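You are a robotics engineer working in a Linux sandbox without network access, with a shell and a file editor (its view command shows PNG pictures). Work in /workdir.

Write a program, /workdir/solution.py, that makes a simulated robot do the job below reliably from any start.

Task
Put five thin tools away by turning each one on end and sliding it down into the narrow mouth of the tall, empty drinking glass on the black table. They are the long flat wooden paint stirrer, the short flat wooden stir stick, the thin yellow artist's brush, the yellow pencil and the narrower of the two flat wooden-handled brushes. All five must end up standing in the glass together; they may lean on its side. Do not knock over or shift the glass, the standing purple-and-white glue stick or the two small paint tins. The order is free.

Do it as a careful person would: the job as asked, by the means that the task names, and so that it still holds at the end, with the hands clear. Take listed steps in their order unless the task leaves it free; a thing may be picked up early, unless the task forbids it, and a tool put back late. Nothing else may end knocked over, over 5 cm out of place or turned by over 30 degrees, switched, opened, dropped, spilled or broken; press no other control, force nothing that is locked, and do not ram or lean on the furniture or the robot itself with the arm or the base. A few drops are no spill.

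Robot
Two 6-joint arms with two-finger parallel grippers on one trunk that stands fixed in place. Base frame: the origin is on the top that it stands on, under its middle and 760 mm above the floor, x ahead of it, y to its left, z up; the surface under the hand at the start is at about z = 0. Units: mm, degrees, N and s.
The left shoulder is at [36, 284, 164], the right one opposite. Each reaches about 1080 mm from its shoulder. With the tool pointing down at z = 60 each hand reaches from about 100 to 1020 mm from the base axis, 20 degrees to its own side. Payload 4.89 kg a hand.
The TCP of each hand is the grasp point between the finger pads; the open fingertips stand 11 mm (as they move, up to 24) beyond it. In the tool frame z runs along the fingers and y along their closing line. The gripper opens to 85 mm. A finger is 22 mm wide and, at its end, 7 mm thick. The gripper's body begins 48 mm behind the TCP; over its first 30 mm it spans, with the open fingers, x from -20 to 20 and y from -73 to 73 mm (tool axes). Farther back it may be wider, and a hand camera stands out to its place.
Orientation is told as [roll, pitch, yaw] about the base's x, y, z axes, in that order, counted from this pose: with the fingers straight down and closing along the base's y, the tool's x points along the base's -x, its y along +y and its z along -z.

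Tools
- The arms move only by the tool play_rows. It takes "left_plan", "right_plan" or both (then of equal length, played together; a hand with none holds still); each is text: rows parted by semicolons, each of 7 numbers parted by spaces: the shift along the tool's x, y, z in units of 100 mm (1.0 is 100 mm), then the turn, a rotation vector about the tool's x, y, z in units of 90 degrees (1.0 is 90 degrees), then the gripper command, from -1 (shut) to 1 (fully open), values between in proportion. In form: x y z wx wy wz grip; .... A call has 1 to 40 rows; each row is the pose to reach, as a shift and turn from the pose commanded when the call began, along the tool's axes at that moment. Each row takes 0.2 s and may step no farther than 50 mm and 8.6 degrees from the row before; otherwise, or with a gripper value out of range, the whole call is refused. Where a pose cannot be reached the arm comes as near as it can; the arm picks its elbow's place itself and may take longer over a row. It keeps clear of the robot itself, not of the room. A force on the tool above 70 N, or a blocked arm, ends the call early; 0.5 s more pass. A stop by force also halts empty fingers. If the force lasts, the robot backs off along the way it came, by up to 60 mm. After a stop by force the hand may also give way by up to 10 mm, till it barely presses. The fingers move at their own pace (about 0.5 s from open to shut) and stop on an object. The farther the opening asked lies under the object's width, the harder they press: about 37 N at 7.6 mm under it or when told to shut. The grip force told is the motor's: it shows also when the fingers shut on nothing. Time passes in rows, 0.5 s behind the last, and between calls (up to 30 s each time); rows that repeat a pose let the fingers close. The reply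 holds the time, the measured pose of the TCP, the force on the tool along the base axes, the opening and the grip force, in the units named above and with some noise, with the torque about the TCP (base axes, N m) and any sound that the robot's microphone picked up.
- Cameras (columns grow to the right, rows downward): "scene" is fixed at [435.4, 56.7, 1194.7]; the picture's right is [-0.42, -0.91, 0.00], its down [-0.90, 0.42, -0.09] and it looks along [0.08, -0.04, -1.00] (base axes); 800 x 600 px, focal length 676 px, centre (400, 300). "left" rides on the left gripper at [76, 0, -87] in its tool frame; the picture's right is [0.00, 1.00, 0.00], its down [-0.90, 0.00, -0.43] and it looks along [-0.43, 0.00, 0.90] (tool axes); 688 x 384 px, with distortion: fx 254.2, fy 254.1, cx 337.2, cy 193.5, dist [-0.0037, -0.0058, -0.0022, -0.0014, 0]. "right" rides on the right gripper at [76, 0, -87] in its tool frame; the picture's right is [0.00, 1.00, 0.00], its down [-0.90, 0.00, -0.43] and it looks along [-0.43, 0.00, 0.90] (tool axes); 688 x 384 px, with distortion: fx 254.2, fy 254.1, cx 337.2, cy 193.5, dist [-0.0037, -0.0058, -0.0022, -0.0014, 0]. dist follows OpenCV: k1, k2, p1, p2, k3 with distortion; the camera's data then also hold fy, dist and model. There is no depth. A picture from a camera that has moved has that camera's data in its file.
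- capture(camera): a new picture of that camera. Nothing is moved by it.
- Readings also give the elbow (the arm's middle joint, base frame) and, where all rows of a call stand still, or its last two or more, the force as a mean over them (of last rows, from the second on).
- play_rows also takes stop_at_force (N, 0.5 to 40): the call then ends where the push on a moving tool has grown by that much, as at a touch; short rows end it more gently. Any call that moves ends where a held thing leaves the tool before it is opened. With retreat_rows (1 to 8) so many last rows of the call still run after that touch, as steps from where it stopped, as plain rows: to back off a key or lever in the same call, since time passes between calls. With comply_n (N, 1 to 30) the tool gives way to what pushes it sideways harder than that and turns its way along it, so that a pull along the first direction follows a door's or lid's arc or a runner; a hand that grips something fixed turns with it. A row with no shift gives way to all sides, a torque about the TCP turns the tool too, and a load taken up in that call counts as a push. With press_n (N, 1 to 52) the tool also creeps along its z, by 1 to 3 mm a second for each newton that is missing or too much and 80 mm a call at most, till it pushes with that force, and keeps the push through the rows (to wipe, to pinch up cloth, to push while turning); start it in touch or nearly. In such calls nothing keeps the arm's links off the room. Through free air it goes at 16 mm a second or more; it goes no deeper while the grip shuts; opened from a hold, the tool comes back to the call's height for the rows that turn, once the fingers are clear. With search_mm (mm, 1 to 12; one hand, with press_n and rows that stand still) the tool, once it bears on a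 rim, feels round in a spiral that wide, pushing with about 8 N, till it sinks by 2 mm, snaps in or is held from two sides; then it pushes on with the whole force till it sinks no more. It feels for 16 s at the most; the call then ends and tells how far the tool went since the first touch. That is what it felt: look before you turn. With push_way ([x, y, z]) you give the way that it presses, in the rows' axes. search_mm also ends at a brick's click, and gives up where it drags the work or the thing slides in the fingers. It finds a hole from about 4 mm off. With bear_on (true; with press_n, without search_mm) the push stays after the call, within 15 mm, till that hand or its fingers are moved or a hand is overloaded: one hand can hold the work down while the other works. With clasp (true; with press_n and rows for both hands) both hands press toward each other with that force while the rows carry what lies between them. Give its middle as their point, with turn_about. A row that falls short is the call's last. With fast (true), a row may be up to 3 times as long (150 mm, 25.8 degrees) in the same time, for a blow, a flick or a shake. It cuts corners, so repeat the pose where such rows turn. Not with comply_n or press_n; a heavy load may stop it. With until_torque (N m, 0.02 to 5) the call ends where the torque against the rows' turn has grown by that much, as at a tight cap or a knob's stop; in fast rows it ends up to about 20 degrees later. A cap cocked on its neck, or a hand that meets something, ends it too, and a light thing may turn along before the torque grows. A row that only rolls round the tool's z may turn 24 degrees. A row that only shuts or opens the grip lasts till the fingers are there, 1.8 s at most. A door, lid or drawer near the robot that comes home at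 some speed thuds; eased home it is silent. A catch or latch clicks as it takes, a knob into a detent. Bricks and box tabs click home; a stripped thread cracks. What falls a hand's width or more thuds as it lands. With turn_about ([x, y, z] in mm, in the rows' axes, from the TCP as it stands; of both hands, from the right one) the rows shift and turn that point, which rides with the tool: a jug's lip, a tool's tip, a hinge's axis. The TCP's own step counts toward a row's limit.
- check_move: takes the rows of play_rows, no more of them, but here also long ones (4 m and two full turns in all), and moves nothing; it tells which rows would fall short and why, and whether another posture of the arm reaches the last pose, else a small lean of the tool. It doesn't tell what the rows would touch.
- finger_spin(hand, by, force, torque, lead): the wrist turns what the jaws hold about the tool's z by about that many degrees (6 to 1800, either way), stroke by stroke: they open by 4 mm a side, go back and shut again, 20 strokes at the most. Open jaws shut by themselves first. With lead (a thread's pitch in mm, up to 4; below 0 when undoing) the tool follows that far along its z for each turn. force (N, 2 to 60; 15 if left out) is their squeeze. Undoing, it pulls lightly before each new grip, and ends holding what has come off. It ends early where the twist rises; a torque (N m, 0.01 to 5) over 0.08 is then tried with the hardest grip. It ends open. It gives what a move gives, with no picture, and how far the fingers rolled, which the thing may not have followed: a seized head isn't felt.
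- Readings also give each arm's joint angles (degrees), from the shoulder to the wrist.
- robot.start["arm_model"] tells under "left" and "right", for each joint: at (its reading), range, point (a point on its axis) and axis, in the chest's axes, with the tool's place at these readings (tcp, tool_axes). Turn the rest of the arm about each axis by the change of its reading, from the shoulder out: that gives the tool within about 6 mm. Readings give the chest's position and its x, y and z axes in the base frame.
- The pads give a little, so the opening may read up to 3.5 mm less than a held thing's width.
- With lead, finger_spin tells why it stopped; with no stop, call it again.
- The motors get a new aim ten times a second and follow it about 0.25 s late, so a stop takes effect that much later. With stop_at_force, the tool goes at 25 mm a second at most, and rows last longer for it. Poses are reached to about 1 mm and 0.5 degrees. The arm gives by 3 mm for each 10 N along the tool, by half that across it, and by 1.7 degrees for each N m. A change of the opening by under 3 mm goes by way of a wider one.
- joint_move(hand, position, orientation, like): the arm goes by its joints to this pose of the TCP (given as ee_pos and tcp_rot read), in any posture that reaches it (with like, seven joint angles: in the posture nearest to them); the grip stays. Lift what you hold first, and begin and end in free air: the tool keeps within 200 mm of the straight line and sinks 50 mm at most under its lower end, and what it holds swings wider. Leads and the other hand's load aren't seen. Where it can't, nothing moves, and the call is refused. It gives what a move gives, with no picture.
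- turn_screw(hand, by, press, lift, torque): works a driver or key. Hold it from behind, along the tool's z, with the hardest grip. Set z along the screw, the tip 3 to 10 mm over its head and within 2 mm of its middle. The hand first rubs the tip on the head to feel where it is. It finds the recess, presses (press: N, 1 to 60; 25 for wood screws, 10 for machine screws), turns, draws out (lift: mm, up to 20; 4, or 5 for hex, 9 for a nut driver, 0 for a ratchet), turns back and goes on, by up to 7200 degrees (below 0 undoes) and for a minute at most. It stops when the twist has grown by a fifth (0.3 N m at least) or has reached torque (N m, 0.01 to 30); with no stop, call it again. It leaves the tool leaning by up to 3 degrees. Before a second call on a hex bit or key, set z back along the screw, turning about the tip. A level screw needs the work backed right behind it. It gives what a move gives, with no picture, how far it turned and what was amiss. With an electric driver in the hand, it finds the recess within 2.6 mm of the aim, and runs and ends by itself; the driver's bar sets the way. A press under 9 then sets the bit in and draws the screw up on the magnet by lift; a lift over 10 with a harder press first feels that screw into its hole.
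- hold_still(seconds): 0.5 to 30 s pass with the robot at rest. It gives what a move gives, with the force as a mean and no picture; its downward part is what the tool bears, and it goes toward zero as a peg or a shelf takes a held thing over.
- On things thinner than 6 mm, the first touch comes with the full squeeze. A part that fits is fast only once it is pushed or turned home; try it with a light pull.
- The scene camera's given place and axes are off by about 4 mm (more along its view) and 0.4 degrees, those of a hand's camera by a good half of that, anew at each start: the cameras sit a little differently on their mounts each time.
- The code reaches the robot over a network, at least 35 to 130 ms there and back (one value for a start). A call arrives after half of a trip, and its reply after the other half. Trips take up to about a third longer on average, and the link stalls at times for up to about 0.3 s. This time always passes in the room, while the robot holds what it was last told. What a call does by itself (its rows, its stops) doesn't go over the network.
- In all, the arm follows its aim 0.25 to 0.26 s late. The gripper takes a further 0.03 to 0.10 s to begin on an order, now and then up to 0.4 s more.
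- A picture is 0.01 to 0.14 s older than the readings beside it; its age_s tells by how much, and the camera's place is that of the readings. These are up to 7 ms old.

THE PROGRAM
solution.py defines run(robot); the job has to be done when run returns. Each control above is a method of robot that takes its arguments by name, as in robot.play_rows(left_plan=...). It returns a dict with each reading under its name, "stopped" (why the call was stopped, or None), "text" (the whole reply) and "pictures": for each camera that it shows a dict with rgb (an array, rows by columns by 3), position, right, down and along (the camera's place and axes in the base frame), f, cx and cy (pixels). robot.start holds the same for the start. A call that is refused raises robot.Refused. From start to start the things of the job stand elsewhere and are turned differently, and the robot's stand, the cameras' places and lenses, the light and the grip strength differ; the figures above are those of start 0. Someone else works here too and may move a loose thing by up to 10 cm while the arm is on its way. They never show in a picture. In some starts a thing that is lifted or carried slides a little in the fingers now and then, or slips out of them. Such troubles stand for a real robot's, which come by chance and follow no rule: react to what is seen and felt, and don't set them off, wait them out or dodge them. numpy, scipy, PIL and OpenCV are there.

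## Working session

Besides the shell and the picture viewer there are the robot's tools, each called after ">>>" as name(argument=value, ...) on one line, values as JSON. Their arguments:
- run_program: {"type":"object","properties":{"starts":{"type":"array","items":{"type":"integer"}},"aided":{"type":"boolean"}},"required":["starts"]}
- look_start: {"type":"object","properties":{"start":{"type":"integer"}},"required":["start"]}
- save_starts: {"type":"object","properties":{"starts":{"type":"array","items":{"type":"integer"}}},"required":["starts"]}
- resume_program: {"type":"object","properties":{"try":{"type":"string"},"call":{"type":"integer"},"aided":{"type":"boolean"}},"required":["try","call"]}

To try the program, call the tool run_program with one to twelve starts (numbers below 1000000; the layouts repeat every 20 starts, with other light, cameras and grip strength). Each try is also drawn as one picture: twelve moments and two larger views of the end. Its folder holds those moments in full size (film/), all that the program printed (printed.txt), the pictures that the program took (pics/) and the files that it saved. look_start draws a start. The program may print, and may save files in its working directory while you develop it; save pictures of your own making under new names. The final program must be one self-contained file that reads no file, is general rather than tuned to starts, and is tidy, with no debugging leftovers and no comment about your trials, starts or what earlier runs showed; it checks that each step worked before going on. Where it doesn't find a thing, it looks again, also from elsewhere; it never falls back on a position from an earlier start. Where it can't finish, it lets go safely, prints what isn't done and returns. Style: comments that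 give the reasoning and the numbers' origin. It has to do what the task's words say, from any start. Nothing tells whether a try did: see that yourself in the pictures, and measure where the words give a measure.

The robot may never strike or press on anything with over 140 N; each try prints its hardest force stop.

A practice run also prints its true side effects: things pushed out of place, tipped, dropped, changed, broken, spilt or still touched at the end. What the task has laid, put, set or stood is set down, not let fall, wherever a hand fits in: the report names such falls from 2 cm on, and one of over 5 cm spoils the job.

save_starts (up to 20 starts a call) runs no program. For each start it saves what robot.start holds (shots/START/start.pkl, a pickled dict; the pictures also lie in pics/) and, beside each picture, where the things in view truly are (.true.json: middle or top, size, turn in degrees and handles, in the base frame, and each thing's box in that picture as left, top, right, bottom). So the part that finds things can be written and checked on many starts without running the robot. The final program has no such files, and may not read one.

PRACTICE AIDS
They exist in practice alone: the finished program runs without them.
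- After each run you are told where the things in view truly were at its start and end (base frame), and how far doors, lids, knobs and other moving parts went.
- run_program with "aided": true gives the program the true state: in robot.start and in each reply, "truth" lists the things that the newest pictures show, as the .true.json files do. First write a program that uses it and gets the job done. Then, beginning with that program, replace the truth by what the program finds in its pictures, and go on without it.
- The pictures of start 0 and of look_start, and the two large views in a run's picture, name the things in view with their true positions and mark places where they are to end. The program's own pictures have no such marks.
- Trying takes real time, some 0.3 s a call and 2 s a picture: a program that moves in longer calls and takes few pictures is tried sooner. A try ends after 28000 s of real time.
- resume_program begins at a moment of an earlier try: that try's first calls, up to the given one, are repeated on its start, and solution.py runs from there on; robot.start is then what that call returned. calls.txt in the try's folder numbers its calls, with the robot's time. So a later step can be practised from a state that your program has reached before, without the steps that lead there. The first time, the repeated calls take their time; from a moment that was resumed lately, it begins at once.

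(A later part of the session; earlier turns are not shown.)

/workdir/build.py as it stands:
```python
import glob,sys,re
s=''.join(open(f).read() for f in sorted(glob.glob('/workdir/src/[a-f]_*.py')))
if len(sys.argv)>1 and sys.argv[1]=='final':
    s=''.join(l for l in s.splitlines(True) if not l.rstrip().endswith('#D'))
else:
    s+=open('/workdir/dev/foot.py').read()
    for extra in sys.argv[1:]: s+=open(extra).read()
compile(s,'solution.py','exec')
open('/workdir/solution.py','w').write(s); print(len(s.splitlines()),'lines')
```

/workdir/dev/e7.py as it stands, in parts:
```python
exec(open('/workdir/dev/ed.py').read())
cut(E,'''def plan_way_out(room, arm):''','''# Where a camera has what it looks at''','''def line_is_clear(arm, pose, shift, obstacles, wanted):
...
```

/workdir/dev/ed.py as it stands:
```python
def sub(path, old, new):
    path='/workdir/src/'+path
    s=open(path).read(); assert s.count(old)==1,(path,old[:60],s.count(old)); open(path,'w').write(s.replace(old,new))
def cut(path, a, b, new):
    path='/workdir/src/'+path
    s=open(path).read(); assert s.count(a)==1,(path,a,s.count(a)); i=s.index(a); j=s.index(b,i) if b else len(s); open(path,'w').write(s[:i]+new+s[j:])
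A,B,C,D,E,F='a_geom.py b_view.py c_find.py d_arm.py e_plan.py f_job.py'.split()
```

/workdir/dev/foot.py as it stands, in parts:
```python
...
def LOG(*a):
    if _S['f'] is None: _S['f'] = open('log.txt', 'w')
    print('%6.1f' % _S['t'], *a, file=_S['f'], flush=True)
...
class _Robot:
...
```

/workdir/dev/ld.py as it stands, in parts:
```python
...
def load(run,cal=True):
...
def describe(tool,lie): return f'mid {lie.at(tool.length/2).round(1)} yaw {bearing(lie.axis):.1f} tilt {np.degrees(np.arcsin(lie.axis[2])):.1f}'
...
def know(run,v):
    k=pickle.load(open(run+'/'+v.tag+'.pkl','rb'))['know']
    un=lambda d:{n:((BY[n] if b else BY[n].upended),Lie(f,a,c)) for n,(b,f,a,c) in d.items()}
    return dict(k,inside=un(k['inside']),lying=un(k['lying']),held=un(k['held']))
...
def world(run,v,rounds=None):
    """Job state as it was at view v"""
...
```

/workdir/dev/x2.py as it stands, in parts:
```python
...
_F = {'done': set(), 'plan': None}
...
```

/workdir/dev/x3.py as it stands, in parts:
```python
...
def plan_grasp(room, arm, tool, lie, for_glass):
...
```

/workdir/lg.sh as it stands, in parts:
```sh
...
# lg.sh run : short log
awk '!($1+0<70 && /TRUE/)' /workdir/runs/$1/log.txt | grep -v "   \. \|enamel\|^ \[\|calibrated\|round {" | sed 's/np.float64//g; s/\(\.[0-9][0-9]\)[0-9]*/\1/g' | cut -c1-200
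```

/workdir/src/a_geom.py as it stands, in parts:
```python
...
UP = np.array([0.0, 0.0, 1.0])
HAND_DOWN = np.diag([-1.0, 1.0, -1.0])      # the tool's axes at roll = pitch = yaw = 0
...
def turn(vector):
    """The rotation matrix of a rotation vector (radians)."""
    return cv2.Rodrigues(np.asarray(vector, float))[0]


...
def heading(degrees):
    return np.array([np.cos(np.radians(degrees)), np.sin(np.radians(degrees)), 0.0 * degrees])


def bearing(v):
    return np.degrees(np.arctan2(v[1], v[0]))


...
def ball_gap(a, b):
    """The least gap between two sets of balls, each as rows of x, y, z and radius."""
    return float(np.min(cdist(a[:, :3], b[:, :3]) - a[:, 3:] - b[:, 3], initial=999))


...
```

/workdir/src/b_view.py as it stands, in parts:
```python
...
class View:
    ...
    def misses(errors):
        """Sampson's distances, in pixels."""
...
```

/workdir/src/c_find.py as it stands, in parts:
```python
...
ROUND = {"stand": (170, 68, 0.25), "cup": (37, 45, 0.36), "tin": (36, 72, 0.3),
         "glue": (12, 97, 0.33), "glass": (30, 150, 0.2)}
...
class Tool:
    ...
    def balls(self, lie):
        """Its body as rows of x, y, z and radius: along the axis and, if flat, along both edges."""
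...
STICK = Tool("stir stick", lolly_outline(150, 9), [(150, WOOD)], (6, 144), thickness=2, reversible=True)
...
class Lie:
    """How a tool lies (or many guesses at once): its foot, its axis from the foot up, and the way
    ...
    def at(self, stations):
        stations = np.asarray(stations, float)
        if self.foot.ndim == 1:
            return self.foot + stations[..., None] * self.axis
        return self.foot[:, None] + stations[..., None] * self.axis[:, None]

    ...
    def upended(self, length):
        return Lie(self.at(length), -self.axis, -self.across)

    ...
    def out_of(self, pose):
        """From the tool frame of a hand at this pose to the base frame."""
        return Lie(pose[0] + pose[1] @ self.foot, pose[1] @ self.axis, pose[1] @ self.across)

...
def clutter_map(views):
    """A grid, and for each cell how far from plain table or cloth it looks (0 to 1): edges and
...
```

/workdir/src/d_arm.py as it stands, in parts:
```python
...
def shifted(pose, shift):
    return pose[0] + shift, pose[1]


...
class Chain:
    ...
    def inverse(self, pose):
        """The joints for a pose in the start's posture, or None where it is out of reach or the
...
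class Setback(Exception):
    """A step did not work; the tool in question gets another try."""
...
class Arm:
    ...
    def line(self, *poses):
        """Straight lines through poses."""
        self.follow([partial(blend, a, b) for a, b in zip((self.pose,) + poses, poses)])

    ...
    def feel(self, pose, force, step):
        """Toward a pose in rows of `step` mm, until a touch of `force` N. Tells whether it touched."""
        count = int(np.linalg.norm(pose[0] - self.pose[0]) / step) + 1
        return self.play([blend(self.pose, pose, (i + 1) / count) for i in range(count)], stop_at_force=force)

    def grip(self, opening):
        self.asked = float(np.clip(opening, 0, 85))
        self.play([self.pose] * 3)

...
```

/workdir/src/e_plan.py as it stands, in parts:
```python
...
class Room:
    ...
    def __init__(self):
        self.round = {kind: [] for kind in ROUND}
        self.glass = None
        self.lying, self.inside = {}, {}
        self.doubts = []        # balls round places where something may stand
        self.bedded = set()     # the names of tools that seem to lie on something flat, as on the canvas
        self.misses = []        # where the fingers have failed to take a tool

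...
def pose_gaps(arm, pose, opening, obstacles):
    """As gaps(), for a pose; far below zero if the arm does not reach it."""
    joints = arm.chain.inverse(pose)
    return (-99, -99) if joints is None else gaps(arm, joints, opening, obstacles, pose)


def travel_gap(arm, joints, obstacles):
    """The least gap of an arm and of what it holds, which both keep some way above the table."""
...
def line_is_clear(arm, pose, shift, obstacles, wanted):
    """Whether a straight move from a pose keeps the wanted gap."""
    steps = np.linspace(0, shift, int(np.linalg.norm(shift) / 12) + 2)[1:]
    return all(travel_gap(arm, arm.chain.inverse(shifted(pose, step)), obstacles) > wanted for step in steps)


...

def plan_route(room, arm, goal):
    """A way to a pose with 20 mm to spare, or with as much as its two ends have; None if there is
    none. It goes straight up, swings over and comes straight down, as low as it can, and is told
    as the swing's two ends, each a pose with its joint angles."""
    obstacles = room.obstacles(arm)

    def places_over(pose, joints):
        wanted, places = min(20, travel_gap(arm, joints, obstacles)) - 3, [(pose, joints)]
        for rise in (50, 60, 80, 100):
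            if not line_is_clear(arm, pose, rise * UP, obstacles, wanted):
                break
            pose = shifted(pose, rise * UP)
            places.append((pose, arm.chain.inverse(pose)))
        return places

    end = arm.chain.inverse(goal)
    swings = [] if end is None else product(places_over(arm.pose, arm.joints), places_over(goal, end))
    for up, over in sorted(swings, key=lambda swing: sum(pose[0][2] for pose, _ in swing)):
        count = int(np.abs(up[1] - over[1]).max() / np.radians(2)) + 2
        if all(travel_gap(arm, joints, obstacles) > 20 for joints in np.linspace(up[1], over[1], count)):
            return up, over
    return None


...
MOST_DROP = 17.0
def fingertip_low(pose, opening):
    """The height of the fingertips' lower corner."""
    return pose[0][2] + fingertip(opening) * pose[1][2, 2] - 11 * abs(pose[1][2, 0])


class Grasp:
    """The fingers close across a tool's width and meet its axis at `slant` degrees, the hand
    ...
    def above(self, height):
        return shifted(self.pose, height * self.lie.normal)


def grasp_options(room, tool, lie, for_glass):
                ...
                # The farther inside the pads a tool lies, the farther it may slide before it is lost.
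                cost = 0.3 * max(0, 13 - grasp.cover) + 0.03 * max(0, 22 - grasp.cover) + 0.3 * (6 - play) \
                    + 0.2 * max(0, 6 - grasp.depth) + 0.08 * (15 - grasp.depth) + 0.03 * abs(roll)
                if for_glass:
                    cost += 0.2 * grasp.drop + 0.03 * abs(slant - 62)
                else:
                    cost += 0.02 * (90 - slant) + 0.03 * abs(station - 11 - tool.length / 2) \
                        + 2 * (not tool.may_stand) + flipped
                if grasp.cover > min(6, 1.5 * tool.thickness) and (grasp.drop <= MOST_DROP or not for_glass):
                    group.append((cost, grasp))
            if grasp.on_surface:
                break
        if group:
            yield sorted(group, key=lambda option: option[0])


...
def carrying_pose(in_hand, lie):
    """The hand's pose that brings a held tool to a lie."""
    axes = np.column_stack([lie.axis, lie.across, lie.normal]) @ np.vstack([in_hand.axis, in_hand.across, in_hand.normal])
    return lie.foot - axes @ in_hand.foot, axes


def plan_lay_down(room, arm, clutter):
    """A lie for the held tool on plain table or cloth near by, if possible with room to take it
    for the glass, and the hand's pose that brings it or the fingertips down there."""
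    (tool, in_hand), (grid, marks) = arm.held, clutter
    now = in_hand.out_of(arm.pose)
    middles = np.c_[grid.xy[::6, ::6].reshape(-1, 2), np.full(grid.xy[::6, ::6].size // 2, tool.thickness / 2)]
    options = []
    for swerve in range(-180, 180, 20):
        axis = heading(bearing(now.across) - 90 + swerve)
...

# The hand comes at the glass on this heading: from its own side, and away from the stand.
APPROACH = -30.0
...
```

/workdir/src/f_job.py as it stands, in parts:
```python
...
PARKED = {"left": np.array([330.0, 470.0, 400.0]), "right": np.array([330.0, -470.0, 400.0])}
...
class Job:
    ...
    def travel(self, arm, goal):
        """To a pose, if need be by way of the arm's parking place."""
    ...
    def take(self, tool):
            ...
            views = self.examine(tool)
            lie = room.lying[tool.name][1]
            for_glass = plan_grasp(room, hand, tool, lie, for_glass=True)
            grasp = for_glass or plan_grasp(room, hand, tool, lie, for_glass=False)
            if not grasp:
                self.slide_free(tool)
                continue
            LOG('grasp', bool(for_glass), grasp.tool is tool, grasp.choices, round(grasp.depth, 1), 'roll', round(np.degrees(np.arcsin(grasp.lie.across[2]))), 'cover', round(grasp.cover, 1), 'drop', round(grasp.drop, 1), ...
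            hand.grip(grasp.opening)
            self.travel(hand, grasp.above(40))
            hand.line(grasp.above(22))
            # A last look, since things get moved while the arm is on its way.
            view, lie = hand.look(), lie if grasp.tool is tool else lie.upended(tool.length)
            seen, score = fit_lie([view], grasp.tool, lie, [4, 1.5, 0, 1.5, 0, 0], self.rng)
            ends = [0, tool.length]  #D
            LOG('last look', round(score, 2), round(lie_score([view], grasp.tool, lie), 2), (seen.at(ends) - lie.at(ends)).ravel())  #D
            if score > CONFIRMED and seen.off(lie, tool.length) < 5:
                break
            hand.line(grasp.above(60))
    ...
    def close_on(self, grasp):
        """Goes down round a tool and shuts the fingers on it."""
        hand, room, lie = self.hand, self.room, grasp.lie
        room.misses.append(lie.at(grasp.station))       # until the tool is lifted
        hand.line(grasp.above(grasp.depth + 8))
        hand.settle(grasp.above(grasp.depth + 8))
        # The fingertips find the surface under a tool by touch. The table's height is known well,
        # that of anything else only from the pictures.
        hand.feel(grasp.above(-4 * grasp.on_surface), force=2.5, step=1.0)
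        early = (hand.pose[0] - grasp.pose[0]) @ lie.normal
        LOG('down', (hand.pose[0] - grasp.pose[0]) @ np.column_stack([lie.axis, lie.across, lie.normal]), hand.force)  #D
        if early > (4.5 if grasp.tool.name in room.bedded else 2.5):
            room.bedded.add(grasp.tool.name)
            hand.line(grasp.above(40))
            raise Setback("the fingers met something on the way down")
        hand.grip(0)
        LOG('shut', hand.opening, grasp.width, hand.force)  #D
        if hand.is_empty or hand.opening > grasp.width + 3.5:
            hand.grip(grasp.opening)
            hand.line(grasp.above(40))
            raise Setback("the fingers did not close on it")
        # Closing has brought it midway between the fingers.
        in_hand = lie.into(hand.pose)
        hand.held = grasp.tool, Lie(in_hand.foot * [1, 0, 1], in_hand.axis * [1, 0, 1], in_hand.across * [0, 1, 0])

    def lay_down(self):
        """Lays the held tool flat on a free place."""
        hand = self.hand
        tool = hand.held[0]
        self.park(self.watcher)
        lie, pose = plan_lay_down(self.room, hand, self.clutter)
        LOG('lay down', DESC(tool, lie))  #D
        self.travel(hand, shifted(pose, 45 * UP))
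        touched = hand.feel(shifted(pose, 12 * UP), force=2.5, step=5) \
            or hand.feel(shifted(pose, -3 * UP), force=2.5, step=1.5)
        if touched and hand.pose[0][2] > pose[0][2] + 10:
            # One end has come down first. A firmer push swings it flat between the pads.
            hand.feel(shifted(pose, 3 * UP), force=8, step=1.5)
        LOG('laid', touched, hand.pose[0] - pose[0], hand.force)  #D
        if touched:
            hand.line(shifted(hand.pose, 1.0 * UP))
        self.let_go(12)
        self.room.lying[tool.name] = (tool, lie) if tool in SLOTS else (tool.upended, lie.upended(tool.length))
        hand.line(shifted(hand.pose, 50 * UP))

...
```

```bash
cd /workdir && cp -r src src_014 && cat > dev/e8.py <<'E'
exec(open('/workdir/dev/ed.py').read())
cut(E,'def plan_route(', '    end = arm.chain.inverse(goal)', '''def plan_route(room, arm, goal):
    """A way to a pose with 20 mm to spare, or with as much as its two ends have; None if there is
    none. It goes up, swings over and comes down, as low as it can, and is told as the swing's two
    ends, each a pose with its joint angles."""
    obstacles = room.obstacles(arm)

    def places_over(pose, joints):
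        """Straight up; or at a slant, where that does not lead into the open."""
        wanted = min(20, travel_gap(arm, joints, obstacles)) - 3
        for way in [UP] + [UP + 0.7 * heading(degrees) for degrees in range(0, 360, 45)]:
            places = [(pose, joints)]
            for rise in (50, 60, 80, 100):
                if not line_is_clear(arm, places[-1][0], rise * way, obstacles, wanted):
                    break
                higher = shifted(places[-1][0], rise * way)
                places.append((higher, arm.chain.inverse(higher)))
            places = [place for place in places if travel_gap(arm, place[1], obstacles) > 20]
            if places:
                break
        return places

''')
sub(E,'''                if grasp.cover > min(6, 1.5 * tool.thickness) and (grasp.drop <= MOST_DROP or not for_glass):
                    group.append((cost, grasp))
''','''                # The stir stick's rounded end, 2 mm thick, gives no hold while it lies on a surface.
                serves = grasp.drop <= MOST_DROP and not (tool.thickness < 3 and grasp.on_surface)
                if grasp.cover > min(6, 1.5 * tool.thickness) and (serves or not for_glass):
                    group.append((cost, grasp))
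''')
cut(E,'def plan_lay_down(', '# The hand comes at the glass', '''def resting_places(room, tool, now, clutter):
    """Level lies for a tool, the best first: on plain table or cloth near where it is now. For the
    stir stick, lying across a tin's lid is better still, as that leaves its ends free."""
    grid, marks = clutter
    spots = grid.xy[::6, ::6].reshape(-1, 2)
    options = []
    for swerve in range(-180, 180, 20):
        axis = heading(bearing(now.across) - 90 + swerve)
        # 15 mm beyond either end and 30 mm to either side, for the fingers.
        patch = np.array([s * axis + t * np.cross(UP, axis) for t in (-30, -10, 10, 30)
                          for s in np.linspace(-1, 1, 15) * (tool.length / 2 + 15)])
        cells = (spots[:, None] + patch[:, :2] - grid.low) / grid.cell
        worst = ndimage.map_coordinates(marks, np.moveaxis(cells, -1, 0), order=0, cval=1).max(1)
        costs = np.linalg.norm(spots - now.at(tool.length / 2)[:2], axis=1) + 1500 * np.maximum(worst, 0.12)
        options += [(costs[i] + abs(swerve), np.r_[spots[i], 0], axis) for i in np.flatnonzero(worst < 0.35)]
        if tool.thickness < 3:
            options += [(abs(swerve), np.r_[xy, ROUND["tin"][1]], axis) for xy in room.round["tin"]]
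    return [Lie(spot + UP * tool.thickness / 2 - axis * tool.length / 2, axis)
            for _, spot, axis in sorted(options, key=lambda option: option[0])[:2000]]


def plan_lay_down(room, arm, clutter):
    """A lie for the held tool, if possible with room to take it for the glass, and the hand's pose
    that brings it or the fingertips down there."""
    tool, in_hand = arm.held
    # A flat tool that has turned its faces to the pads is set down askew, so that it tips over flat.
    roll = np.radians(20) * (tool.flat and arm.opening < 12)
    obstacles = room.obstacles(arm)
    tops = obstacles[:, 2] + obstacles[:, 3]
    for needs_room, lie in product((True, False), resting_places(room, tool, in_hand.out_of(arm.pose), clutter)):
        floor = lie.foot[2] - tool.thickness / 2
        if ball_gap(tool.balls(lie)[::5], obstacles[tops > floor + 1.5]) < 35 \\
                or any(np.linalg.norm(lie.at(tool.length / 2) - miss) < 12 for miss in room.misses):
            continue
        pose = carrying_pose(in_hand, Lie(lie.foot, lie.axis, turn(lie.axis * roll) @ lie.across))
        pose = shifted(pose, max(0.0, -fingertip_low(pose, arm.opening)) * UP)
        way_up, its_lie = (tool, lie) if tool.may_stand else (tool.upended, lie.upended(tool.length))
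        then = Grasp(way_up, its_lie, False, 66, way_up.solid[1], 6, 6)
        if pose_gaps(arm, pose, arm.opening + 12, obstacles)[1] > 5 * needs_room \\
                and (not needs_room or min(pose_gaps(arm, then.pose, then.opening, obstacles)) > 8) \\
                and plan_route(room, arm, shifted(pose, 45 * UP)):
            return lie, pose
    raise Setback("there is no free place to lay it down")


''')
sub(E,"self.misses = []        # where the fingers have failed to take a tool","self.misses = []        # where a tool could not be taken or laid down")
sub(F,'''        room.misses.append(lie.at(grasp.station))       # until the tool is lifted
''','')
sub(F,'''            hand.grip(grasp.opening)
            self.travel(hand, grasp.above(40))
''','''            room.misses.append(grasp.lie.at(grasp.station))     # until the tool is lifted
            hand.grip(grasp.opening)
            self.travel(hand, grasp.above(40))
''')
sub(F,'''            or hand.feel(shifted(pose, -3 * UP), force=2.5, step=1.5)
        if touched and hand.pose[0][2] > pose[0][2] + 10:
''','''            or hand.feel(shifted(pose, -5 * UP), force=2.5, step=1.5)
        if not touched and hand.held[1].out_of(hand.pose).at(tool.length / 2)[2] > 20:
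            self.room.misses.append(lie.at(tool.length / 2))
            hand.line(shifted(pose, 45 * UP))
            raise Setback("nothing bears it where it was to be laid")
        if hand.pose[0][2] > pose[0][2] + 10:
''')
E
python3 dev/e8.py && cat > dev/t12.py <<'E'
exec(open('/workdir/dev/ld.py').read())
run='runs/014_start19'
V=load(run,cal=False)
for v in V:
    if 'examine' not in v.tag: continue
    k=know(run,v)
    if "artist's brush" in k['lying'] and k['lying']["artist's brush"][1].at(90)[2]>60: break
print(v.tag)
job=world(run,v); tool,lie=job.room.lying["artist's brush"]
job.watcher.pose=(PARKED['right'],HAND_DOWN); job.watcher.joints=job.watcher.chain.inverse(job.watcher.pose)
g=plan_grasp(job.room,job.hand,tool,lie,True); print(g.choices)
job.hand.asked=job.hand.opening=g.opening
t=time.time(); r=plan_route(job.room,job.hand,g.above(40)); print(time.time()-t, r and r[1][0][0]-g.above(40)[0])
run='runs/014_start1'
V=load(run)
cl=clutter_map([v for v in V if 'survey' in v.tag][:13])
for v in V:
    k=know(run,v)
    if 'stir stick' in k['held']:
        job=world(run,v); t=time.time(); lie,pose=plan_lay_down(job.room,job.hand,cl); print(v.tag,describe(STICK,lie),job.room.round['tin'],round(time.time()-t,1), plan_grasp(job.room,job.hand,STICK,lie,True).choices)
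E
python3 dev/t12.py
```

```text
290_examine
(False, 62, np.int64(170), 6, 6, False)
0.14578986167907715 [ 0. 35. 50.]
cal None [array([-3.03,  0.93,  4.09, -0.09,  0.27,  0.28]), array([-2.  ,  1.24,  0.27,  1.95,  0.56, -1.1 ])] 2.842594861984253
049_take mid [830.  50.  73.] yaw 90.0 tilt 0.0 [array([500., 230.]), array([830.,  50.])] 0.4 (False, 62, np.int64(150), 10, 6, False)
119_take mid [830.  50.  73.] yaw 69.2 tilt 0.0 [array([500., 230.]), array([830.,  50.])] 0.4 (False, 62, np.int64(150), 10, 6, False)
544_take mid [500. 230.  73.] yaw 75.7 tilt 0.0 [array([500., 230.]), array([830.,  50.])] 0.7 (False, 62, np.int64(150), 10, 6, False)
```

```bash
cd /workdir && cat > dev/x4.py <<'E'

_faulty2 = _Robot.play_rows
def _faulty4(s, **k):
    if _F['plan'] is None:
        r = np.random.default_rng(int(abs(sum(s.start['left_ee_pos']) * 10)) + 5)
        _F['plan'] = {'stir stick': ('hover', r.uniform(0.2, 0.7)), r.choice(["artist's brush", 'narrow brush']): ('hover', r.uniform(0.2, 0.65))}
        LOG('FAULTS', _F['plan'])
    return _faulty2(s, **k)
_Robot.play_rows = _faulty4
E
python3 build.py dev/x2.py dev/x4.py
```

```text
1833 lines
```

>>> run_program(starts=[101,119,103,104,108,116], aided=true)

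```text
start 101: the program ran to its end; ended at 1006 s after 318 calls; force stops 0; side effects: none; picture: runs/015_start101/film.png
truly, at the start (base frame, mm): wooden paint paddle middle [500.0, 230.0, 74.0], turned -90.0 degrees; tall glass middle [583.0, 87.0, 75.0], turned 68.0 degrees; round display stand middle [604.0, -166.0, 34.0], turned -90.0 degrees; yellow artist brush middle [375.0, -164.0, 42.0], turned 0.0 degrees; pencil middle [707.0, 258.0, 4.0], turned -159.0 degrees; narrow chip brush middle [382.0, -188.0, 46.0], turned -6.0 degrees; wooden stir stick middle [830.0, 50.0, 73.0], turned -90.0 degrees; glue stick middle [978.0, 176.0, 49.0], turned 74.0 degrees; gold paint flip lid middle [611.0, -222.0, 159.0], turned to -0.0 degrees (shut 0.0, open 150.0); brown jar lid middle [661.0, -140.0, 185.0], turned -89.0 degrees; pearl paint flip lid middle [585.0, -268.0, 159.0], turned to -0.0 degrees (shut 0.0, open 150.0); black bottle cap middle [611.0, -222.0, 148.0], turned -98.0 degrees; silver glitter paint flip lid middle [589.0, -88.0, 159.0], turned to -0.0 degrees (shut 0.0, open 150.0); black bottle cap middle [586.0, -268.0, 148.0], turned -86.0 degrees; black bottle cap middle [589.0, -88.0, 148.0], turned -76.0 degrees; gold glitter paint flip lid middle [565.0, -57.0, 159.0], turned to -0.0 degrees (shut 0.0, open 150.0)
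truly, at the end (base frame, mm): wooden paint paddle middle [564.0, 99.0, 139.0], turned -27.0 degrees; tall glass middle [583.0, 87.0, 75.0], turned 68.0 degrees; round display stand middle [604.0, -166.0, 34.0], turned -90.0 degrees; yellow artist brush middle [542.0, -92.0, 112.0], turned 29.0 degrees; pencil middle [598.0, 98.0, 99.0], turned 168.0 degrees; narrow chip brush middle [596.0, 79.0, 111.0], turned -29.0 degrees; wooden stir stick middle [602.0, 78.0, 89.0], turned 153.0 degrees; glue stick middle [978.0, 176.0, 49.0], turned 74.0 degrees; old picture on canvas middle [365.0, 485.0, 9.0], turned -90.0 degrees; pearl paint flip lid middle [585.0, -268.0, 159.0], turned to -0.0 degrees (shut 0.0, open 150.0); black bottle cap middle [586.0, -268.0, 148.0], turned -86.0 degrees; white rag middle [418.0, -351.0, 10.0]; rinsing jar middle [500.0, -630.0, 58.0], turned -90.0 degrees; wide chip brush middle [384.0, -233.0, 42.0], turned -10.0 degrees; silver paint flip lid middle [630.0, -285.0, 159.0], turned to -0.0 degrees (shut 0.0, open 150.0); black bottle cap middle [630.0, -285.0, 148.0], turned -70.0 degrees
truly, parts that move: gold paint flip lid turns from 0 (shut) to 150 (open) degrees: -0 at the start, -0 to -0 on the way, -0 at the end; pearl paint flip lid turns from 0 (shut) to 150 (open) degrees: -0 at the start, -0 to -0 on the way, -0 at the end; silver glitter paint flip lid turns from 0 (shut) to 150 (open) degrees: -0 at the start, -0 to -0 on the way, -0 at the end; gold glitter paint flip lid turns from 0 (shut) to 150 (open) degrees: -0 at the start, -0 to -0 on the way, -0 at the end; silver paint flip lid turns from 0 (shut) to 150 (open) degrees: -0 at the start, -0 to -0 on the way, -0 at the end
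stir stick: it slipped out of the fingers
artist's brush: it slipped out of the fingers
artist's brush: the fingers find no room to take it
artist's brush: the fingers find no room to take it
artist's brush: the fingers find no room to take it
artist's brush: the fingers find no room to take it
artist's brush: the fingers find no room to take it
artist's brush: the fingers find no room to take it
artist's brush: the fingers find no room to take it
artist's brush: the fingers find no room to take it
artist's brush: the fingers find no room to take it
not in the glass: artist's brush

start 119: the program ran to its end; ended at 1405 s after 464 calls; force stops 0; side effects: none; picture: runs/015_start119/film.png
truly, at the start (base frame, mm): wooden paint paddle middle [500.0, 230.0, 74.0], turned -90.0 degrees; tall glass middle [602.0, 80.0, 75.0], turned 143.0 degrees; round display stand middle [604.0, -166.0, 34.0], turned -90.0 degrees; yellow artist brush middle [375.0, -164.0, 42.0], turned 0.0 degrees; pencil middle [909.0, 123.0, 4.0], turned 107.0 degrees; narrow chip brush middle [382.0, -188.0, 46.0], turned -6.0 degrees; wooden stir stick middle [830.0, 50.0, 73.0], turned -90.0 degrees; glue stick middle [916.0, -16.0, 49.0], turned 35.0 degrees; pearl paint flip lid middle [585.0, -268.0, 159.0], turned to -0.0 degrees (shut 0.0, open 150.0); gold paint flip lid middle [611.0, -222.0, 159.0], turned to -0.0 degrees (shut 0.0, open 150.0); black bottle cap middle [586.0, -268.0, 148.0], turned -86.0 degrees; black bottle cap middle [611.0, -222.0, 148.0], turned -98.0 degrees; silver paint flip lid middle [630.0, -285.0, 159.0], turned to -0.0 degrees (shut 0.0, open 150.0); brown jar lid middle [661.0, -140.0, 185.0], turned -89.0 degrees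; black bottle cap middle [630.0, -285.0, 148.0], turned -70.0 degrees; silver glitter paint flip lid middle [589.0, -88.0, 159.0], turned to -0.0 degrees (shut 0.0, open 150.0)
truly, at the end (base frame, mm): wooden paint paddle middle [583.0, 92.0, 139.0], turned -27.0 degrees; tall glass middle [602.0, 80.0, 75.0], turned 143.0 degrees; round display stand middle [604.0, -166.0, 34.0], turned -90.0 degrees; yellow artist brush middle [608.0, 64.0, 103.0], turned -23.0 degrees; pencil middle [620.0, 87.0, 99.0], turned -40.0 degrees; narrow chip brush middle [533.0, 55.0, 6.0], turned 72.0 degrees; wooden stir stick middle [621.0, 72.0, 89.0], turned 153.0 degrees; glue stick middle [916.0, -16.0, 49.0], turned 35.0 degrees; old picture on canvas middle [365.0, 485.0, 9.0], turned -90.0 degrees; pearl paint flip lid middle [585.0, -268.0, 159.0], turned to -0.0 degrees (shut 0.0, open 150.0); black bottle cap middle [586.0, -268.0, 148.0], turned -86.0 degrees; white rag middle [418.0, -351.0, 10.0]; rinsing jar middle [500.0, -630.0, 58.0], turned -90.0 degrees; wide chip brush middle [380.0, -235.0, 41.0], turned -10.0 degrees; silver paint flip lid middle [630.0, -285.0, 159.0], turned to -0.0 degrees (shut 0.0, open 150.0); black bottle cap middle [630.0, -285.0, 148.0], turned -70.0 degrees
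truly, parts that move: pearl paint flip lid turns from 0 (shut) to 150 (open) degrees: -0 at the start, -0 to -0 on the way, -0 at the end; gold paint flip lid turns from 0 (shut) to 150 (open) degrees: -0 at the start, -0 to -0 on the way, -0 at the end; silver paint flip lid turns from 0 (shut) to 150 (open) degrees: -0 at the start, -0 to -0 on the way, -0 at the end; silver glitter paint flip lid turns from 0 (shut) to 150 (open) degrees: -0 at the start, -0 to -0 on the way, -0 at the end; gold glitter paint flip lid turns from 0 (shut) to 150 (open) degrees: -0 at the start, -0 to -0 on the way, -0 at the end
stir stick: it slipped out of the fingers
stir stick: the fingers did not close on it
stir stick: the fingers did not close on it
stir stick: it slipped out of the fingers
narrow brush: it slipped out of the fingers
narrow brush: the fingers find no room to take it
narrow brush: the fingers find no room to take it
narrow brush: the fingers find no room to take it
narrow brush: the fingers find no room to take it
narrow brush: the fingers find no room to take it
narrow brush: the fingers find no room to take it
narrow brush: the fingers find no room to take it
narrow brush: the fingers find no room to take it
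narrow brush: the fingers find no room to take it
not in the glass: narrow brush

start 103: the program ran to its end; ended at 807 s after 329 calls; force stops 0; side effects: none; picture: runs/015_start103/film.png
truly, at the start (base frame, mm): wooden paint paddle middle [500.0, 180.0, 74.0], turned -90.0 degrees; tall glass middle [600.0, 174.0, 75.0], turned -51.0 degrees; round display stand middle [604.0, -216.0, 34.0], turned -90.0 degrees; yellow artist brush middle [375.0, -214.0, 42.0], turned 0.0 degrees; pencil middle [764.0, 187.0, 4.0], turned -88.0 degrees; narrow chip brush middle [382.0, -238.0, 46.0], turned -6.0 degrees; wooden stir stick middle [830.0, 0.0, 73.0], turned -90.0 degrees; glue stick middle [827.0, 134.0, 49.0], turned 66.0 degrees; gold glitter paint flip lid middle [565.0, -107.0, 159.0], turned to -0.0 degrees (shut 0.0, open 150.0); silver glitter paint flip lid middle [589.0, -138.0, 159.0], turned to -0.0 degrees (shut 0.0, open 150.0); black bottle cap middle [565.0, -107.0, 148.0], turned -93.0 degrees; black bottle cap middle [589.0, -138.0, 148.0], turned -76.0 degrees; brown jar lid middle [661.0, -190.0, 185.0], turned -89.0 degrees; gold paint flip lid middle [611.0, -272.0, 159.0], turned to -0.0 degrees (shut 0.0, open 150.0); pearl paint flip lid middle [585.0, -318.0, 159.0], turned to -0.0 degrees (shut 0.0, open 150.0); black bottle cap middle [611.0, -272.0, 148.0], turned -98.0 degrees
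truly, at the end (base frame, mm): wooden paint paddle middle [580.0, 185.0, 139.0], turned 162.0 degrees; tall glass middle [600.0, 174.0, 75.0], turned -51.0 degrees; round display stand middle [604.0, -216.0, 34.0], turned -90.0 degrees; yellow artist brush middle [593.0, 155.0, 103.0], turned -67.0 degrees; pencil middle [616.0, 186.0, 99.0], turned 165.0 degrees; narrow chip brush middle [614.0, 167.0, 111.0], turned -31.0 degrees; glue stick middle [827.0, 134.0, 49.0], turned 66.0 degrees; pearl paint flip lid middle [585.0, -318.0, 159.0], turned to -0.0 degrees (shut 0.0, open 150.0); black bottle cap middle [586.0, -318.0, 148.0], turned -86.0 degrees; old picture on canvas middle [365.0, 435.0, 9.0], turned -90.0 degrees; wide chip brush middle [378.0, -286.0, 40.0], turned -10.0 degrees; white rag middle [418.0, -401.0, 10.0]; silver paint flip lid middle [630.0, -335.0, 159.0], turned to -0.0 degrees (shut 0.0, open 150.0); black bottle cap middle [630.0, -335.0, 148.0], turned -70.0 degrees; gold paint flip lid middle [611.0, -272.0, 159.0], turned to -0.0 degrees (shut 0.0, open 150.0); pearl paint bottle middle [586.0, -318.0, 107.0], turned -86.0 degrees
truly, parts that move: gold glitter paint flip lid turns from 0 (shut) to 150 (open) degrees: -0 at the start, -0 to -0 on the way, -0 at the end; silver glitter paint flip lid turns from 0 (shut) to 150 (open) degrees: -0 at the start, -0 to -0 on the way, -0 at the end; gold paint flip lid turns from 0 (shut) to 150 (open) degrees: -0 at the start, -0 to -0 on the way, -0 at the end; pearl paint flip lid turns from 0 (shut) to 150 (open) degrees: -0 at the start, -0 to -0 on the way, -0 at the end; silver paint flip lid turns from 0 (shut) to 150 (open) degrees: -0 at the start, -0 to -0 on the way,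 -0 at the end
stir stick: it slipped out of the fingers
narrow brush: it slipped out of the fingers
all five tools stand in the glass

start 104: the program ran to its end; ended at 829 s after 354 calls; force stops 0; side effects: none; picture: runs/015_start104/film.png
truly, at the start (base frame, mm): wooden paint paddle middle [500.0, 230.0, 74.0], turned -90.0 degrees; tall glass middle [580.0, 120.0, 75.0], turned -90.0 degrees; round display stand middle [604.0, -166.0, 34.0], turned -90.0 degrees; yellow artist brush middle [375.0, -164.0, 42.0], turned 0.0 degrees; pencil middle [722.0, 205.0, 4.0], turned -68.0 degrees; narrow chip brush middle [382.0, -188.0, 46.0], turned -6.0 degrees; wooden stir stick middle [830.0, 50.0, 73.0], turned -90.0 degrees; glue stick middle [1067.0, 247.0, 49.0], turned 156.0 degrees; gold glitter paint flip lid middle [565.0, -57.0, 159.0], turned to -0.0 degrees (shut 0.0, open 150.0); silver glitter paint flip lid middle [589.0, -88.0, 159.0], turned to -0.0 degrees (shut 0.0, open 150.0); black bottle cap middle [565.0, -57.0, 148.0], turned -93.0 degrees; black bottle cap middle [589.0, -88.0, 148.0], turned -76.0 degrees; brown jar lid middle [661.0, -140.0, 185.0], turned -89.0 degrees; gold paint flip lid middle [611.0, -222.0, 159.0], turned to -0.0 degrees (shut 0.0, open 150.0); pearl paint flip lid middle [585.0, -268.0, 159.0], turned to -0.0 degrees (shut 0.0, open 150.0); black bottle cap middle [611.0, -222.0, 148.0], turned -98.0 degrees
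truly, at the end (base frame, mm): wooden paint paddle middle [561.0, 131.0, 139.0], turned -36.0 degrees; tall glass middle [580.0, 120.0, 75.0], turned -90.0 degrees; round display stand middle [604.0, -165.0, 34.0], turned -90.0 degrees; yellow artist brush middle [578.0, 101.0, 103.0], turned -47.0 degrees; pencil middle [595.0, 132.0, 99.0], turned 170.0 degrees; narrow chip brush middle [594.0, 113.0, 111.0], turned -36.0 degrees; glue stick middle [1067.0, 247.0, 49.0], turned 156.0 degrees; old picture on canvas middle [365.0, 485.0, 9.0], turned -90.0 degrees; pearl paint flip lid middle [585.0, -268.0, 159.0], turned to -0.0 degrees (shut 0.0, open 150.0); black bottle cap middle [585.0, -268.0, 148.0], turned -86.0 degrees; white rag middle [418.0, -351.0, 10.0]; rinsing jar middle [500.0, -630.0, 58.0], turned -90.0 degrees; silver paint flip lid middle [630.0, -285.0, 159.0], turned to -0.0 degrees (shut 0.0, open 150.0); wide chip brush middle [378.0, -237.0, 40.0], turned -10.0 degrees; black bottle cap middle [630.0, -285.0, 148.0], turned -70.0 degrees; pearl paint bottle middle [585.0, -268.0, 107.0], turned -86.0 degrees
truly, parts that move: gold glitter paint flip lid turns from 0 (shut) to 150 (open) degrees: -0 at the start, -0 to -0 on the way, -0 at the end; silver glitter paint flip lid turns from 0 (shut) to 150 (open) degrees: -0 at the start, -0 to -0 on the way, -0 at the end; gold paint flip lid turns from 0 (shut) to 150 (open) degrees: -0 at the start, -0 to -0 on the way, -0 at the end; pearl paint flip lid turns from 0 (shut) to 150 (open) degrees: -0 at the start, -0 to -0 on the way, -0 at the end; silver paint flip lid turns from 0 (shut) to 150 (open) degrees: -0 at the start, -0 to -0 on the way, -0 at the end
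stir stick: it slipped out of the fingers
narrow brush: it slipped out of the fingers
narrow brush: the fingers met something on the way down
all five tools stand in the glass

start 108: the program ran to its end; ended at 980 s after 422 calls; force stops 0; side effects: none; picture: runs/015_start108/film.png
truly, at the start (base frame, mm): wooden paint paddle middle [450.0, 230.0, 74.0], turned -90.0 degrees; tall glass middle [561.0, 231.0, 75.0], turned -147.0 degrees; round display stand middle [554.0, -166.0, 34.0], turned -90.0 degrees; yellow artist brush middle [325.0, -164.0, 42.0], turned 0.0 degrees; pencil middle [661.0, 154.0, 4.0], turned 78.0 degrees; narrow chip brush middle [332.0, -188.0, 46.0], turned -6.0 degrees; wooden stir stick middle [780.0, 50.0, 73.0], turned -90.0 degrees; glue stick middle [827.0, 254.0, 49.0], turned 41.0 degrees; brown jar lid middle [611.0, -140.0, 185.0], turned -89.0 degrees; gold paint flip lid middle [561.0, -222.0, 159.0], turned to -0.0 degrees (shut 0.0, open 150.0); black bottle cap middle [561.0, -222.0, 148.0], turned -98.0 degrees; silver glitter paint flip lid middle [539.0, -88.0, 159.0], turned to -0.0 degrees (shut 0.0, open 150.0); pearl paint flip lid middle [535.0, -268.0, 159.0], turned to -0.0 degrees (shut 0.0, open 150.0); black bottle cap middle [539.0, -88.0, 148.0], turned -76.0 degrees; black bottle cap middle [536.0, -268.0, 148.0], turned -86.0 degrees; silver paint flip lid middle [580.0, -285.0, 159.0], turned to -0.0 degrees (shut 0.0, open 150.0)
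truly, at the end (base frame, mm): wooden paint paddle middle [570.0, 218.0, 138.0], turned 126.0 degrees; tall glass middle [561.0, 231.0, 75.0], turned -147.0 degrees; round display stand middle [554.0, -166.0, 34.0], turned -90.0 degrees; yellow artist brush middle [544.0, 219.0, 102.0], turned 140.0 degrees; pencil middle [577.0, 238.0, 97.0], turned 128.0 degrees; narrow chip brush middle [555.0, 239.0, 111.0], turned -178.0 degrees; wooden stir stick middle [552.0, 221.0, 87.0], turned 144.0 degrees; glue stick middle [827.0, 254.0, 49.0], turned 41.0 degrees; pearl paint flip lid middle [535.0, -268.0, 159.0], turned to -0.0 degrees (shut 0.0, open 150.0); black bottle cap middle [536.0, -268.0, 148.0], turned -86.0 degrees; old picture on canvas middle [315.0, 485.0, 9.0], turned -90.0 degrees; silver paint flip lid middle [580.0, -285.0, 159.0], turned to -0.0 degrees (shut 0.0, open 150.0); black bottle cap middle [580.0, -285.0, 148.0], turned -70.0 degrees; rinsing jar middle [450.0, -630.0, 58.0], turned -90.0 degrees; white rag middle [369.0, -350.0, 10.0]; gold paint flip lid middle [561.0, -222.0, 159.0], turned to -0.0 degrees (shut 0.0, open 150.0)
truly, parts that move: gold paint flip lid turns from 0 (shut) to 150 (open) degrees: -0 at the start, -0 to -0 on the way, -0 at the end; silver glitter paint flip lid turns from 0 (shut) to 150 (open) degrees: -0 at the start, -0 to -0 on the way, -0 at the end; pearl paint flip lid turns from 0 (shut) to 150 (open) degrees: -0 at the start, -0 to -0 on the way, -0 at the end; silver paint flip lid turns from 0 (shut) to 150 (open) degrees: -0 at the start, -0 to -0 on the way, -0 at the end; gold glitter paint flip lid turns from 0 (shut) to 150 (open) degrees: -0 at the start, -0 to -0 on the way, -0 at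 the end
stir stick: it slipped out of the fingers
narrow brush: it slipped out of the fingers
artist's brush: the left arm has no clear way
pencil: it slipped out of the fingers
pencil: the left arm was stopped on its way
all five tools stand in the glass

start 116: the program ran to its end; ended at 1280 s after 597 calls; force stops 0; side effects: none; picture: runs/015_start116/film.png
truly, at the start (base frame, mm): wooden paint paddle middle [500.0, 230.0, 74.0], turned -90.0 degrees; tall glass middle [585.0, 113.0, 75.0], turned -10.0 degrees; round display stand middle [604.0, -166.0, 34.0], turned -90.0 degrees; yellow artist brush middle [375.0, -164.0, 42.0], turned 0.0 degrees; pencil middle [793.0, 174.0, 4.0], turned -42.0 degrees; narrow chip brush middle [382.0, -188.0, 46.0], turned -6.0 degrees; wooden stir stick middle [830.0, 50.0, 73.0], turned -90.0 degrees; glue stick middle [1071.0, 230.0, 49.0], turned 18.0 degrees; gold glitter paint flip lid middle [565.0, -57.0, 159.0], turned to -0.0 degrees (shut 0.0, open 150.0); silver glitter paint flip lid middle [589.0, -88.0, 159.0], turned to -0.0 degrees (shut 0.0, open 150.0); black bottle cap middle [565.0, -57.0, 148.0], turned -93.0 degrees; black bottle cap middle [589.0, -88.0, 148.0], turned -76.0 degrees; brown jar lid middle [661.0, -140.0, 185.0], turned -89.0 degrees; gold paint flip lid middle [611.0, -222.0, 159.0], turned to -0.0 degrees (shut 0.0, open 150.0); pearl paint flip lid middle [585.0, -268.0, 159.0], turned to -0.0 degrees (shut 0.0, open 150.0); black bottle cap middle [611.0, -222.0, 148.0], turned -98.0 degrees
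truly, at the end (base frame, mm): wooden paint paddle middle [566.0, 123.0, 138.0], turned -6.0 degrees; tall glass middle [585.0, 113.0, 75.0], turned -10.0 degrees; round display stand middle [604.0, -166.0, 34.0], turned -90.0 degrees; yellow artist brush middle [582.0, 93.0, 103.0], turned -56.0 degrees; pencil middle [602.0, 123.0, 99.0], turned 164.0 degrees; narrow chip brush middle [598.0, 105.0, 111.0], turned -42.0 degrees; wooden stir stick middle [500.0, 230.0, 73.0], turned -112.0 degrees; glue stick middle [1071.0, 230.0, 49.0], turned 18.0 degrees; old picture on canvas middle [365.0, 485.0, 9.0], turned -90.0 degrees; pearl paint flip lid middle [585.0, -268.0, 159.0], turned to -0.0 degrees (shut 0.0, open 150.0); white rag middle [418.0, -350.0, 10.0]; rinsing jar middle [500.0, -630.0, 58.0], turned -90.0 degrees; wide chip brush middle [382.0, -235.0, 42.0], turned -9.0 degrees; silver paint flip lid middle [630.0, -285.0, 159.0], turned to -0.0 degrees (shut 0.0, open 150.0); black bottle cap middle [630.0, -285.0, 148.0], turned -70.0 degrees; pearl paint bottle middle [586.0, -268.0, 107.0], turned -86.0 degrees
truly, parts that move: gold glitter paint flip lid turns from 0 (shut) to 150 (open) degrees: -0 at the start, -0 to -0 on the way, -0 at the end; silver glitter paint flip lid turns from 0 (shut) to 150 (open) degrees: -0 at the start, -0 to -0 on the way, -0 at the end; gold paint flip lid turns from 0 (shut) to 150 (open) degrees: -0 at the start, -0 to -0 on the way, -0 at the end; pearl paint flip lid turns from 0 (shut) to 150 (open) degrees: -0 at the start, -0 to -0 on the way, -0 at the end; silver paint flip lid turns from 0 (shut) to 150 (open) degrees: -0 at the start, -0 to -0 on the way, -0 at the end
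stir stick: it slipped out of the fingers
stir stick: the fingers met something on the way down
stir stick: the fingers met something on the way down
stir stick: the fingers did not close on it
stir stick: it cannot be held by its end
stir stick: it cannot be held by its end
narrow brush: it slipped out of the fingers
stir stick: it cannot be brought into the glass as it is held
stir stick: it cannot be brought into the glass as it is held
stir stick: it cannot be brought into the glass as it is held
stir stick: it cannot be brought into the glass as it is held
not in the glass: stir stick
```

```bash
cd /workdir; sec(){ awk -v p="$2" '/=====/{on=($0~p)} on' runs/$1/log.txt | grep -v "enamel\|^ \[\|calibrated\|round {" | sed 's/np.float64//g; s/np.int64//g; s/\(\.[0-9][0-9]\)[0-9]*/\1/g' | grep -v "   \. " | cut -c1-160; }; sec 015_start116 stick | grep -v "last look\|way out\|=====" | head -75
```

```text
 128.8 close stir stick 0.64 roll 2 mid [830.2  50.   73.2] yaw -89.9 tilt 0.1  || true [830.0, 50.0, 73.0] -90.0 0
 128.8 grasp True False (False, 62, (150.0), 10, 6, False) 10 roll 0 cover 13.1 drop 8.4 ((55.26), (78.90))
 135.5 final lie mid [830.2  49.9  73. ] yaw 90.0 tilt -0.1  || true [830.0, 50.0, 73.0] -90.0 0
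 141.1 down [-0.03 -1.28  0.43] [-0.4 -0.9  0.4]
 142.7 shut 17.8 18.0 [ 0.5 -0.1 -0.1]
 143.7       TRUE wooden stir stick [830.0, 50.0, 98.0] -91.0 0 [96.0, 99.0]
 144.9       TRUE wooden stir stick [830.0, 50.0, 123.0] -91.0 0 [122.0, 125.0]
 144.9 way in 0.0 ab [[13.   -0.  ]
 147.7       TRUE wooden stir stick [801.0, 44.0, 154.0] -103.0 13 [147.0, 161.0]
 147.7 INJECT stir stick hover 0.23
 149.2       TRUE wooden stir stick [743.0, 80.0, 1.0] -132.0 0 [0.0, 2.0]
 151.0 SETBACK it slipped out of the fingers
 174.0 spot stir stick 0.68 False mid [742.9  81.    2.5] yaw 48.1 tilt -0.4  || true [743.0, 80.0, 1.0] -132.0 0
 187.6 close stir stick 0.64 roll 2 mid [743.   80.1   1.3] yaw 48.3 tilt 0.5  || true [743.0, 80.0, 1.0] -132.0 0
 187.6 close pencil 0.62 roll 0 mid [787.8 172.9   9.2] yaw -42.7 tilt 1.7  || true [793.0, 174.0, 4.0] -42.0 0
 187.6 grasp False True (False, 69, (88), 3.5, 6, False) 0.5 roll 0 cover 4.5 drop 71.5 ((74.34), (19.67))
 194.4       TRUE tin1 [831.0, 48.0, 36.0] -90.0 0 [0.0, 72.0]
 194.4 final lie mid [743.1  80.2   1. ] yaw 48.3 tilt 0.0  || true [743.0, 80.0, 1.0] -132.0 0
 195.6       TRUE tin1 [835.0, 45.0, 36.0] -89.0 0 [0.0, 72.0]
 198.9 down [-0.07  0.25  2.55] [0.2 1.1 0.1]
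 200.1 SETBACK the fingers met something on the way down
 207.9 close stir stick 0.64 roll 1 mid [743.1  80.    0.9] yaw 48.3 tilt 0.5  || true [743.0, 80.0, 1.0] -132.0 0
 207.9 close pencil 0.62 roll 0 mid [791.2 170.3   8.9] yaw -40.6 tilt -1.2  || true [793.0, 174.0, 4.0] -42.0 0
 207.9 grasp False True (True, 69, (88), 3.5, 6, False) 0.5 roll 0 cover 4.5 drop 71.5 ((75.44), (19.67))
 215.3 final lie mid [743.2  80.1   1. ] yaw 48.3 tilt 0.0  || true [743.0, 80.0, 1.0] -132.0 0
 222.1 down [ 0.6  -0.62  6.55] [0.8 0.3 0. ]
 223.3 SETBACK the fingers met something on the way down
 231.1 close stir stick 0.6 roll 1 mid [743.  80.   1.] yaw 48.5 tilt 0.7  || true [743.0, 80.0, 1.0] -132.0 0
 231.1 close pencil 0.62 roll 0 mid [791.5 170.    8.7] yaw -40.4 tilt -1.4  || true [793.0, 174.0, 4.0] -42.0 0
 231.1 grasp False True (True, 69, (76), 3.5, 6, False) 0.5 roll 0 cover 4.5 drop 83.5 ((84.97), (19.67))
 238.1 final lie mid [743.   80.2   1. ] yaw 48.4 tilt 0.0  || true [743.0, 80.0, 1.0] -132.0 0
 242.6 down [-0.23 -0.48  2.65] [-0.7 -0.5  0.2]
 244.0 shut 0.0 18.0 [ 0.2 -0.4 -0.1]
 246.5 SETBACK the fingers did not close on it
 254.3 close stir stick 0.66 roll -1 mid [743.1  80.2   1.1] yaw 48.3 tilt 0.6  || true [743.0, 80.0, 1.0] -132.0 0
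 254.3 close pencil 0.62 roll 0 mid [791.  170.5   9.2] yaw -40.9 tilt -1.1  || true [793.0, 174.0, 4.0] -42.0 0
 254.3 grasp False False (True, 69, (82.0), 3.5, 6, False) 0.5 roll 0 cover 4.5 drop 77.5 ((81.93), (19.67))
 268.9 final lie mid [743.1  80.3   1. ] yaw -131.7 tilt 0.0  || true [743.0, 80.0, 1.0] -132.0 0
 273.4 down [ 0.12  0.21 -0.85] [-0.3 -0.3  0.9]
 274.8 shut 17.6 18.0 [-0.7  0.2  2. ]
 275.7       TRUE wooden stir stick [742.0, 80.0, 26.0] -132.0 0 [25.0, 27.0]
 277.0       TRUE wooden stir stick [742.0, 80.0, 50.0] -132.0 0 [49.0, 51.0]
 277.0 lay down mid [706. 132.   1.] yaw -71.4 tilt -0.0  || true [742.0, 80.0, 50.0] -132.0 0
 282.0       TRUE wooden stir stick [707.0, 133.0, 47.0] -72.0 1 [45.0, 48.0]
 284.0       TRUE wooden stir stick [707.0, 132.0, 13.0] -71.0 0 [12.0, 14.0]
 286.7       TRUE wooden stir stick [706.0, 133.0, 1.0] -71.0 0 [0.0, 2.0]
 286.7 laid True [-0.73  0.63  0.  ] [ 0.4 -0.2  0.9]
 287.7       TRUE wooden stir stick [704.0, 132.0, 2.0] -72.0 1 [1.0, 3.0]
 305.3 close stir stick 0.69 roll -1 mid [704.8 131.8   0.8] yaw 108.1 tilt 0.5  || true [704.0, 132.0, 2.0] -72.0 1
 305.3 grasp False False (False, 69, (94.0), 3.5, 6, False) 0.5 roll 0 cover 4.5 drop 65.5 ((58.74), (19.67))
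 318.3 final lie mid [704.7 132.1   1. ] yaw -71.8 tilt 0.0  || true [704.0, 132.0, 2.0] -72.0 1
 326.6 down [ 0.49  0.15 -0.85] [ 0.7 -0.1  1.7]
 328.0 shut 17.7 18.0 [-0.4 -1.4  2.7]
 329.0       TRUE wooden stir stick [706.0, 133.0, 25.0] -72.0 1 [24.0, 26.0]
 330.2       TRUE wooden stir stick [706.0, 134.0, 49.0] -72.0 1 [48.0, 50.0]
 330.2 SETBACK it cannot be held by its end
 330.2 lay down mid [706. 132.   1.] yaw -71.7 tilt -0.0  || true [706.0, 134.0, 49.0] -72.0 1
 332.3       TRUE wooden stir stick [706.0, 131.0, 47.0] -72.0 1 [45.0, 48.0]
 334.3       TRUE wooden stir stick [705.0, 132.0, 13.0] -72.0 0 [12.0, 14.0]
 337.0       TRUE wooden stir stick [706.0, 132.0, 1.0] -72.0 0 [0.0, 2.0]
 337.0 laid True [-0.14 -0.33 -0.1 ] [ 0.4 -0.8  1.4]
 355.7 close stir stick 0.68 roll -1 mid [705.9 131.5   1.2] yaw 108.3 tilt 0.2  || true [706.0, 132.0, 1.0] -72.0 0
 355.7 grasp False False (False, 69, (88.0), 3.5, 6, False) 0.5 roll 0 cover 4.5 drop 71.5 ((55.10), (19.67))
 368.7 final lie mid [705.7 131.8   1. ] yaw -71.7 tilt 0.0  || true [706.0, 132.0, 1.0] -72.0 0
 375.7 down [ 0.35  0.22 -0.95] [ 0.3  0.6 -0.1]
 377.1 shut 17.9 18.0 [0.5 1.2 2.9]
 378.1       TRUE wooden stir stick [706.0, 132.0, 26.0] -71.0 2 [25.0, 28.0]
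 379.3       TRUE wooden stir stick [705.0, 132.0, 52.0] -71.0 2 [50.0, 53.0]
 379.3 lay down mid [706. 132.   1.] yaw -71.7 tilt -0.0  || true [705.0, 132.0, 52.0] -71.0 2
 381.4       TRUE wooden stir stick [706.0, 132.0, 46.0] -71.0 2 [45.0, 47.0]
 383.4       TRUE wooden stir stick [706.0, 131.0, 13.0] -71.0 2 [12.0, 14.0]
 386.0       TRUE wooden stir stick [706.0, 132.0, 1.0] -71.0 2 [0.0, 3.0]
 386.0 laid True [0.08 0.31 0.26] [-0.3  0.   0.4]
 404.6 close stir stick 0.69 roll -1 mid [706.2 132.    1.3] yaw 108.7 tilt 0.1  || true [706.0, 132.0, 1.0] -71.0 2
 404.6 grasp False False (False, 69, (88.0), 3.5, 6, False) 0.5 roll 0 cover 4.5 drop 71.5 ((54.52), (19.67))
```

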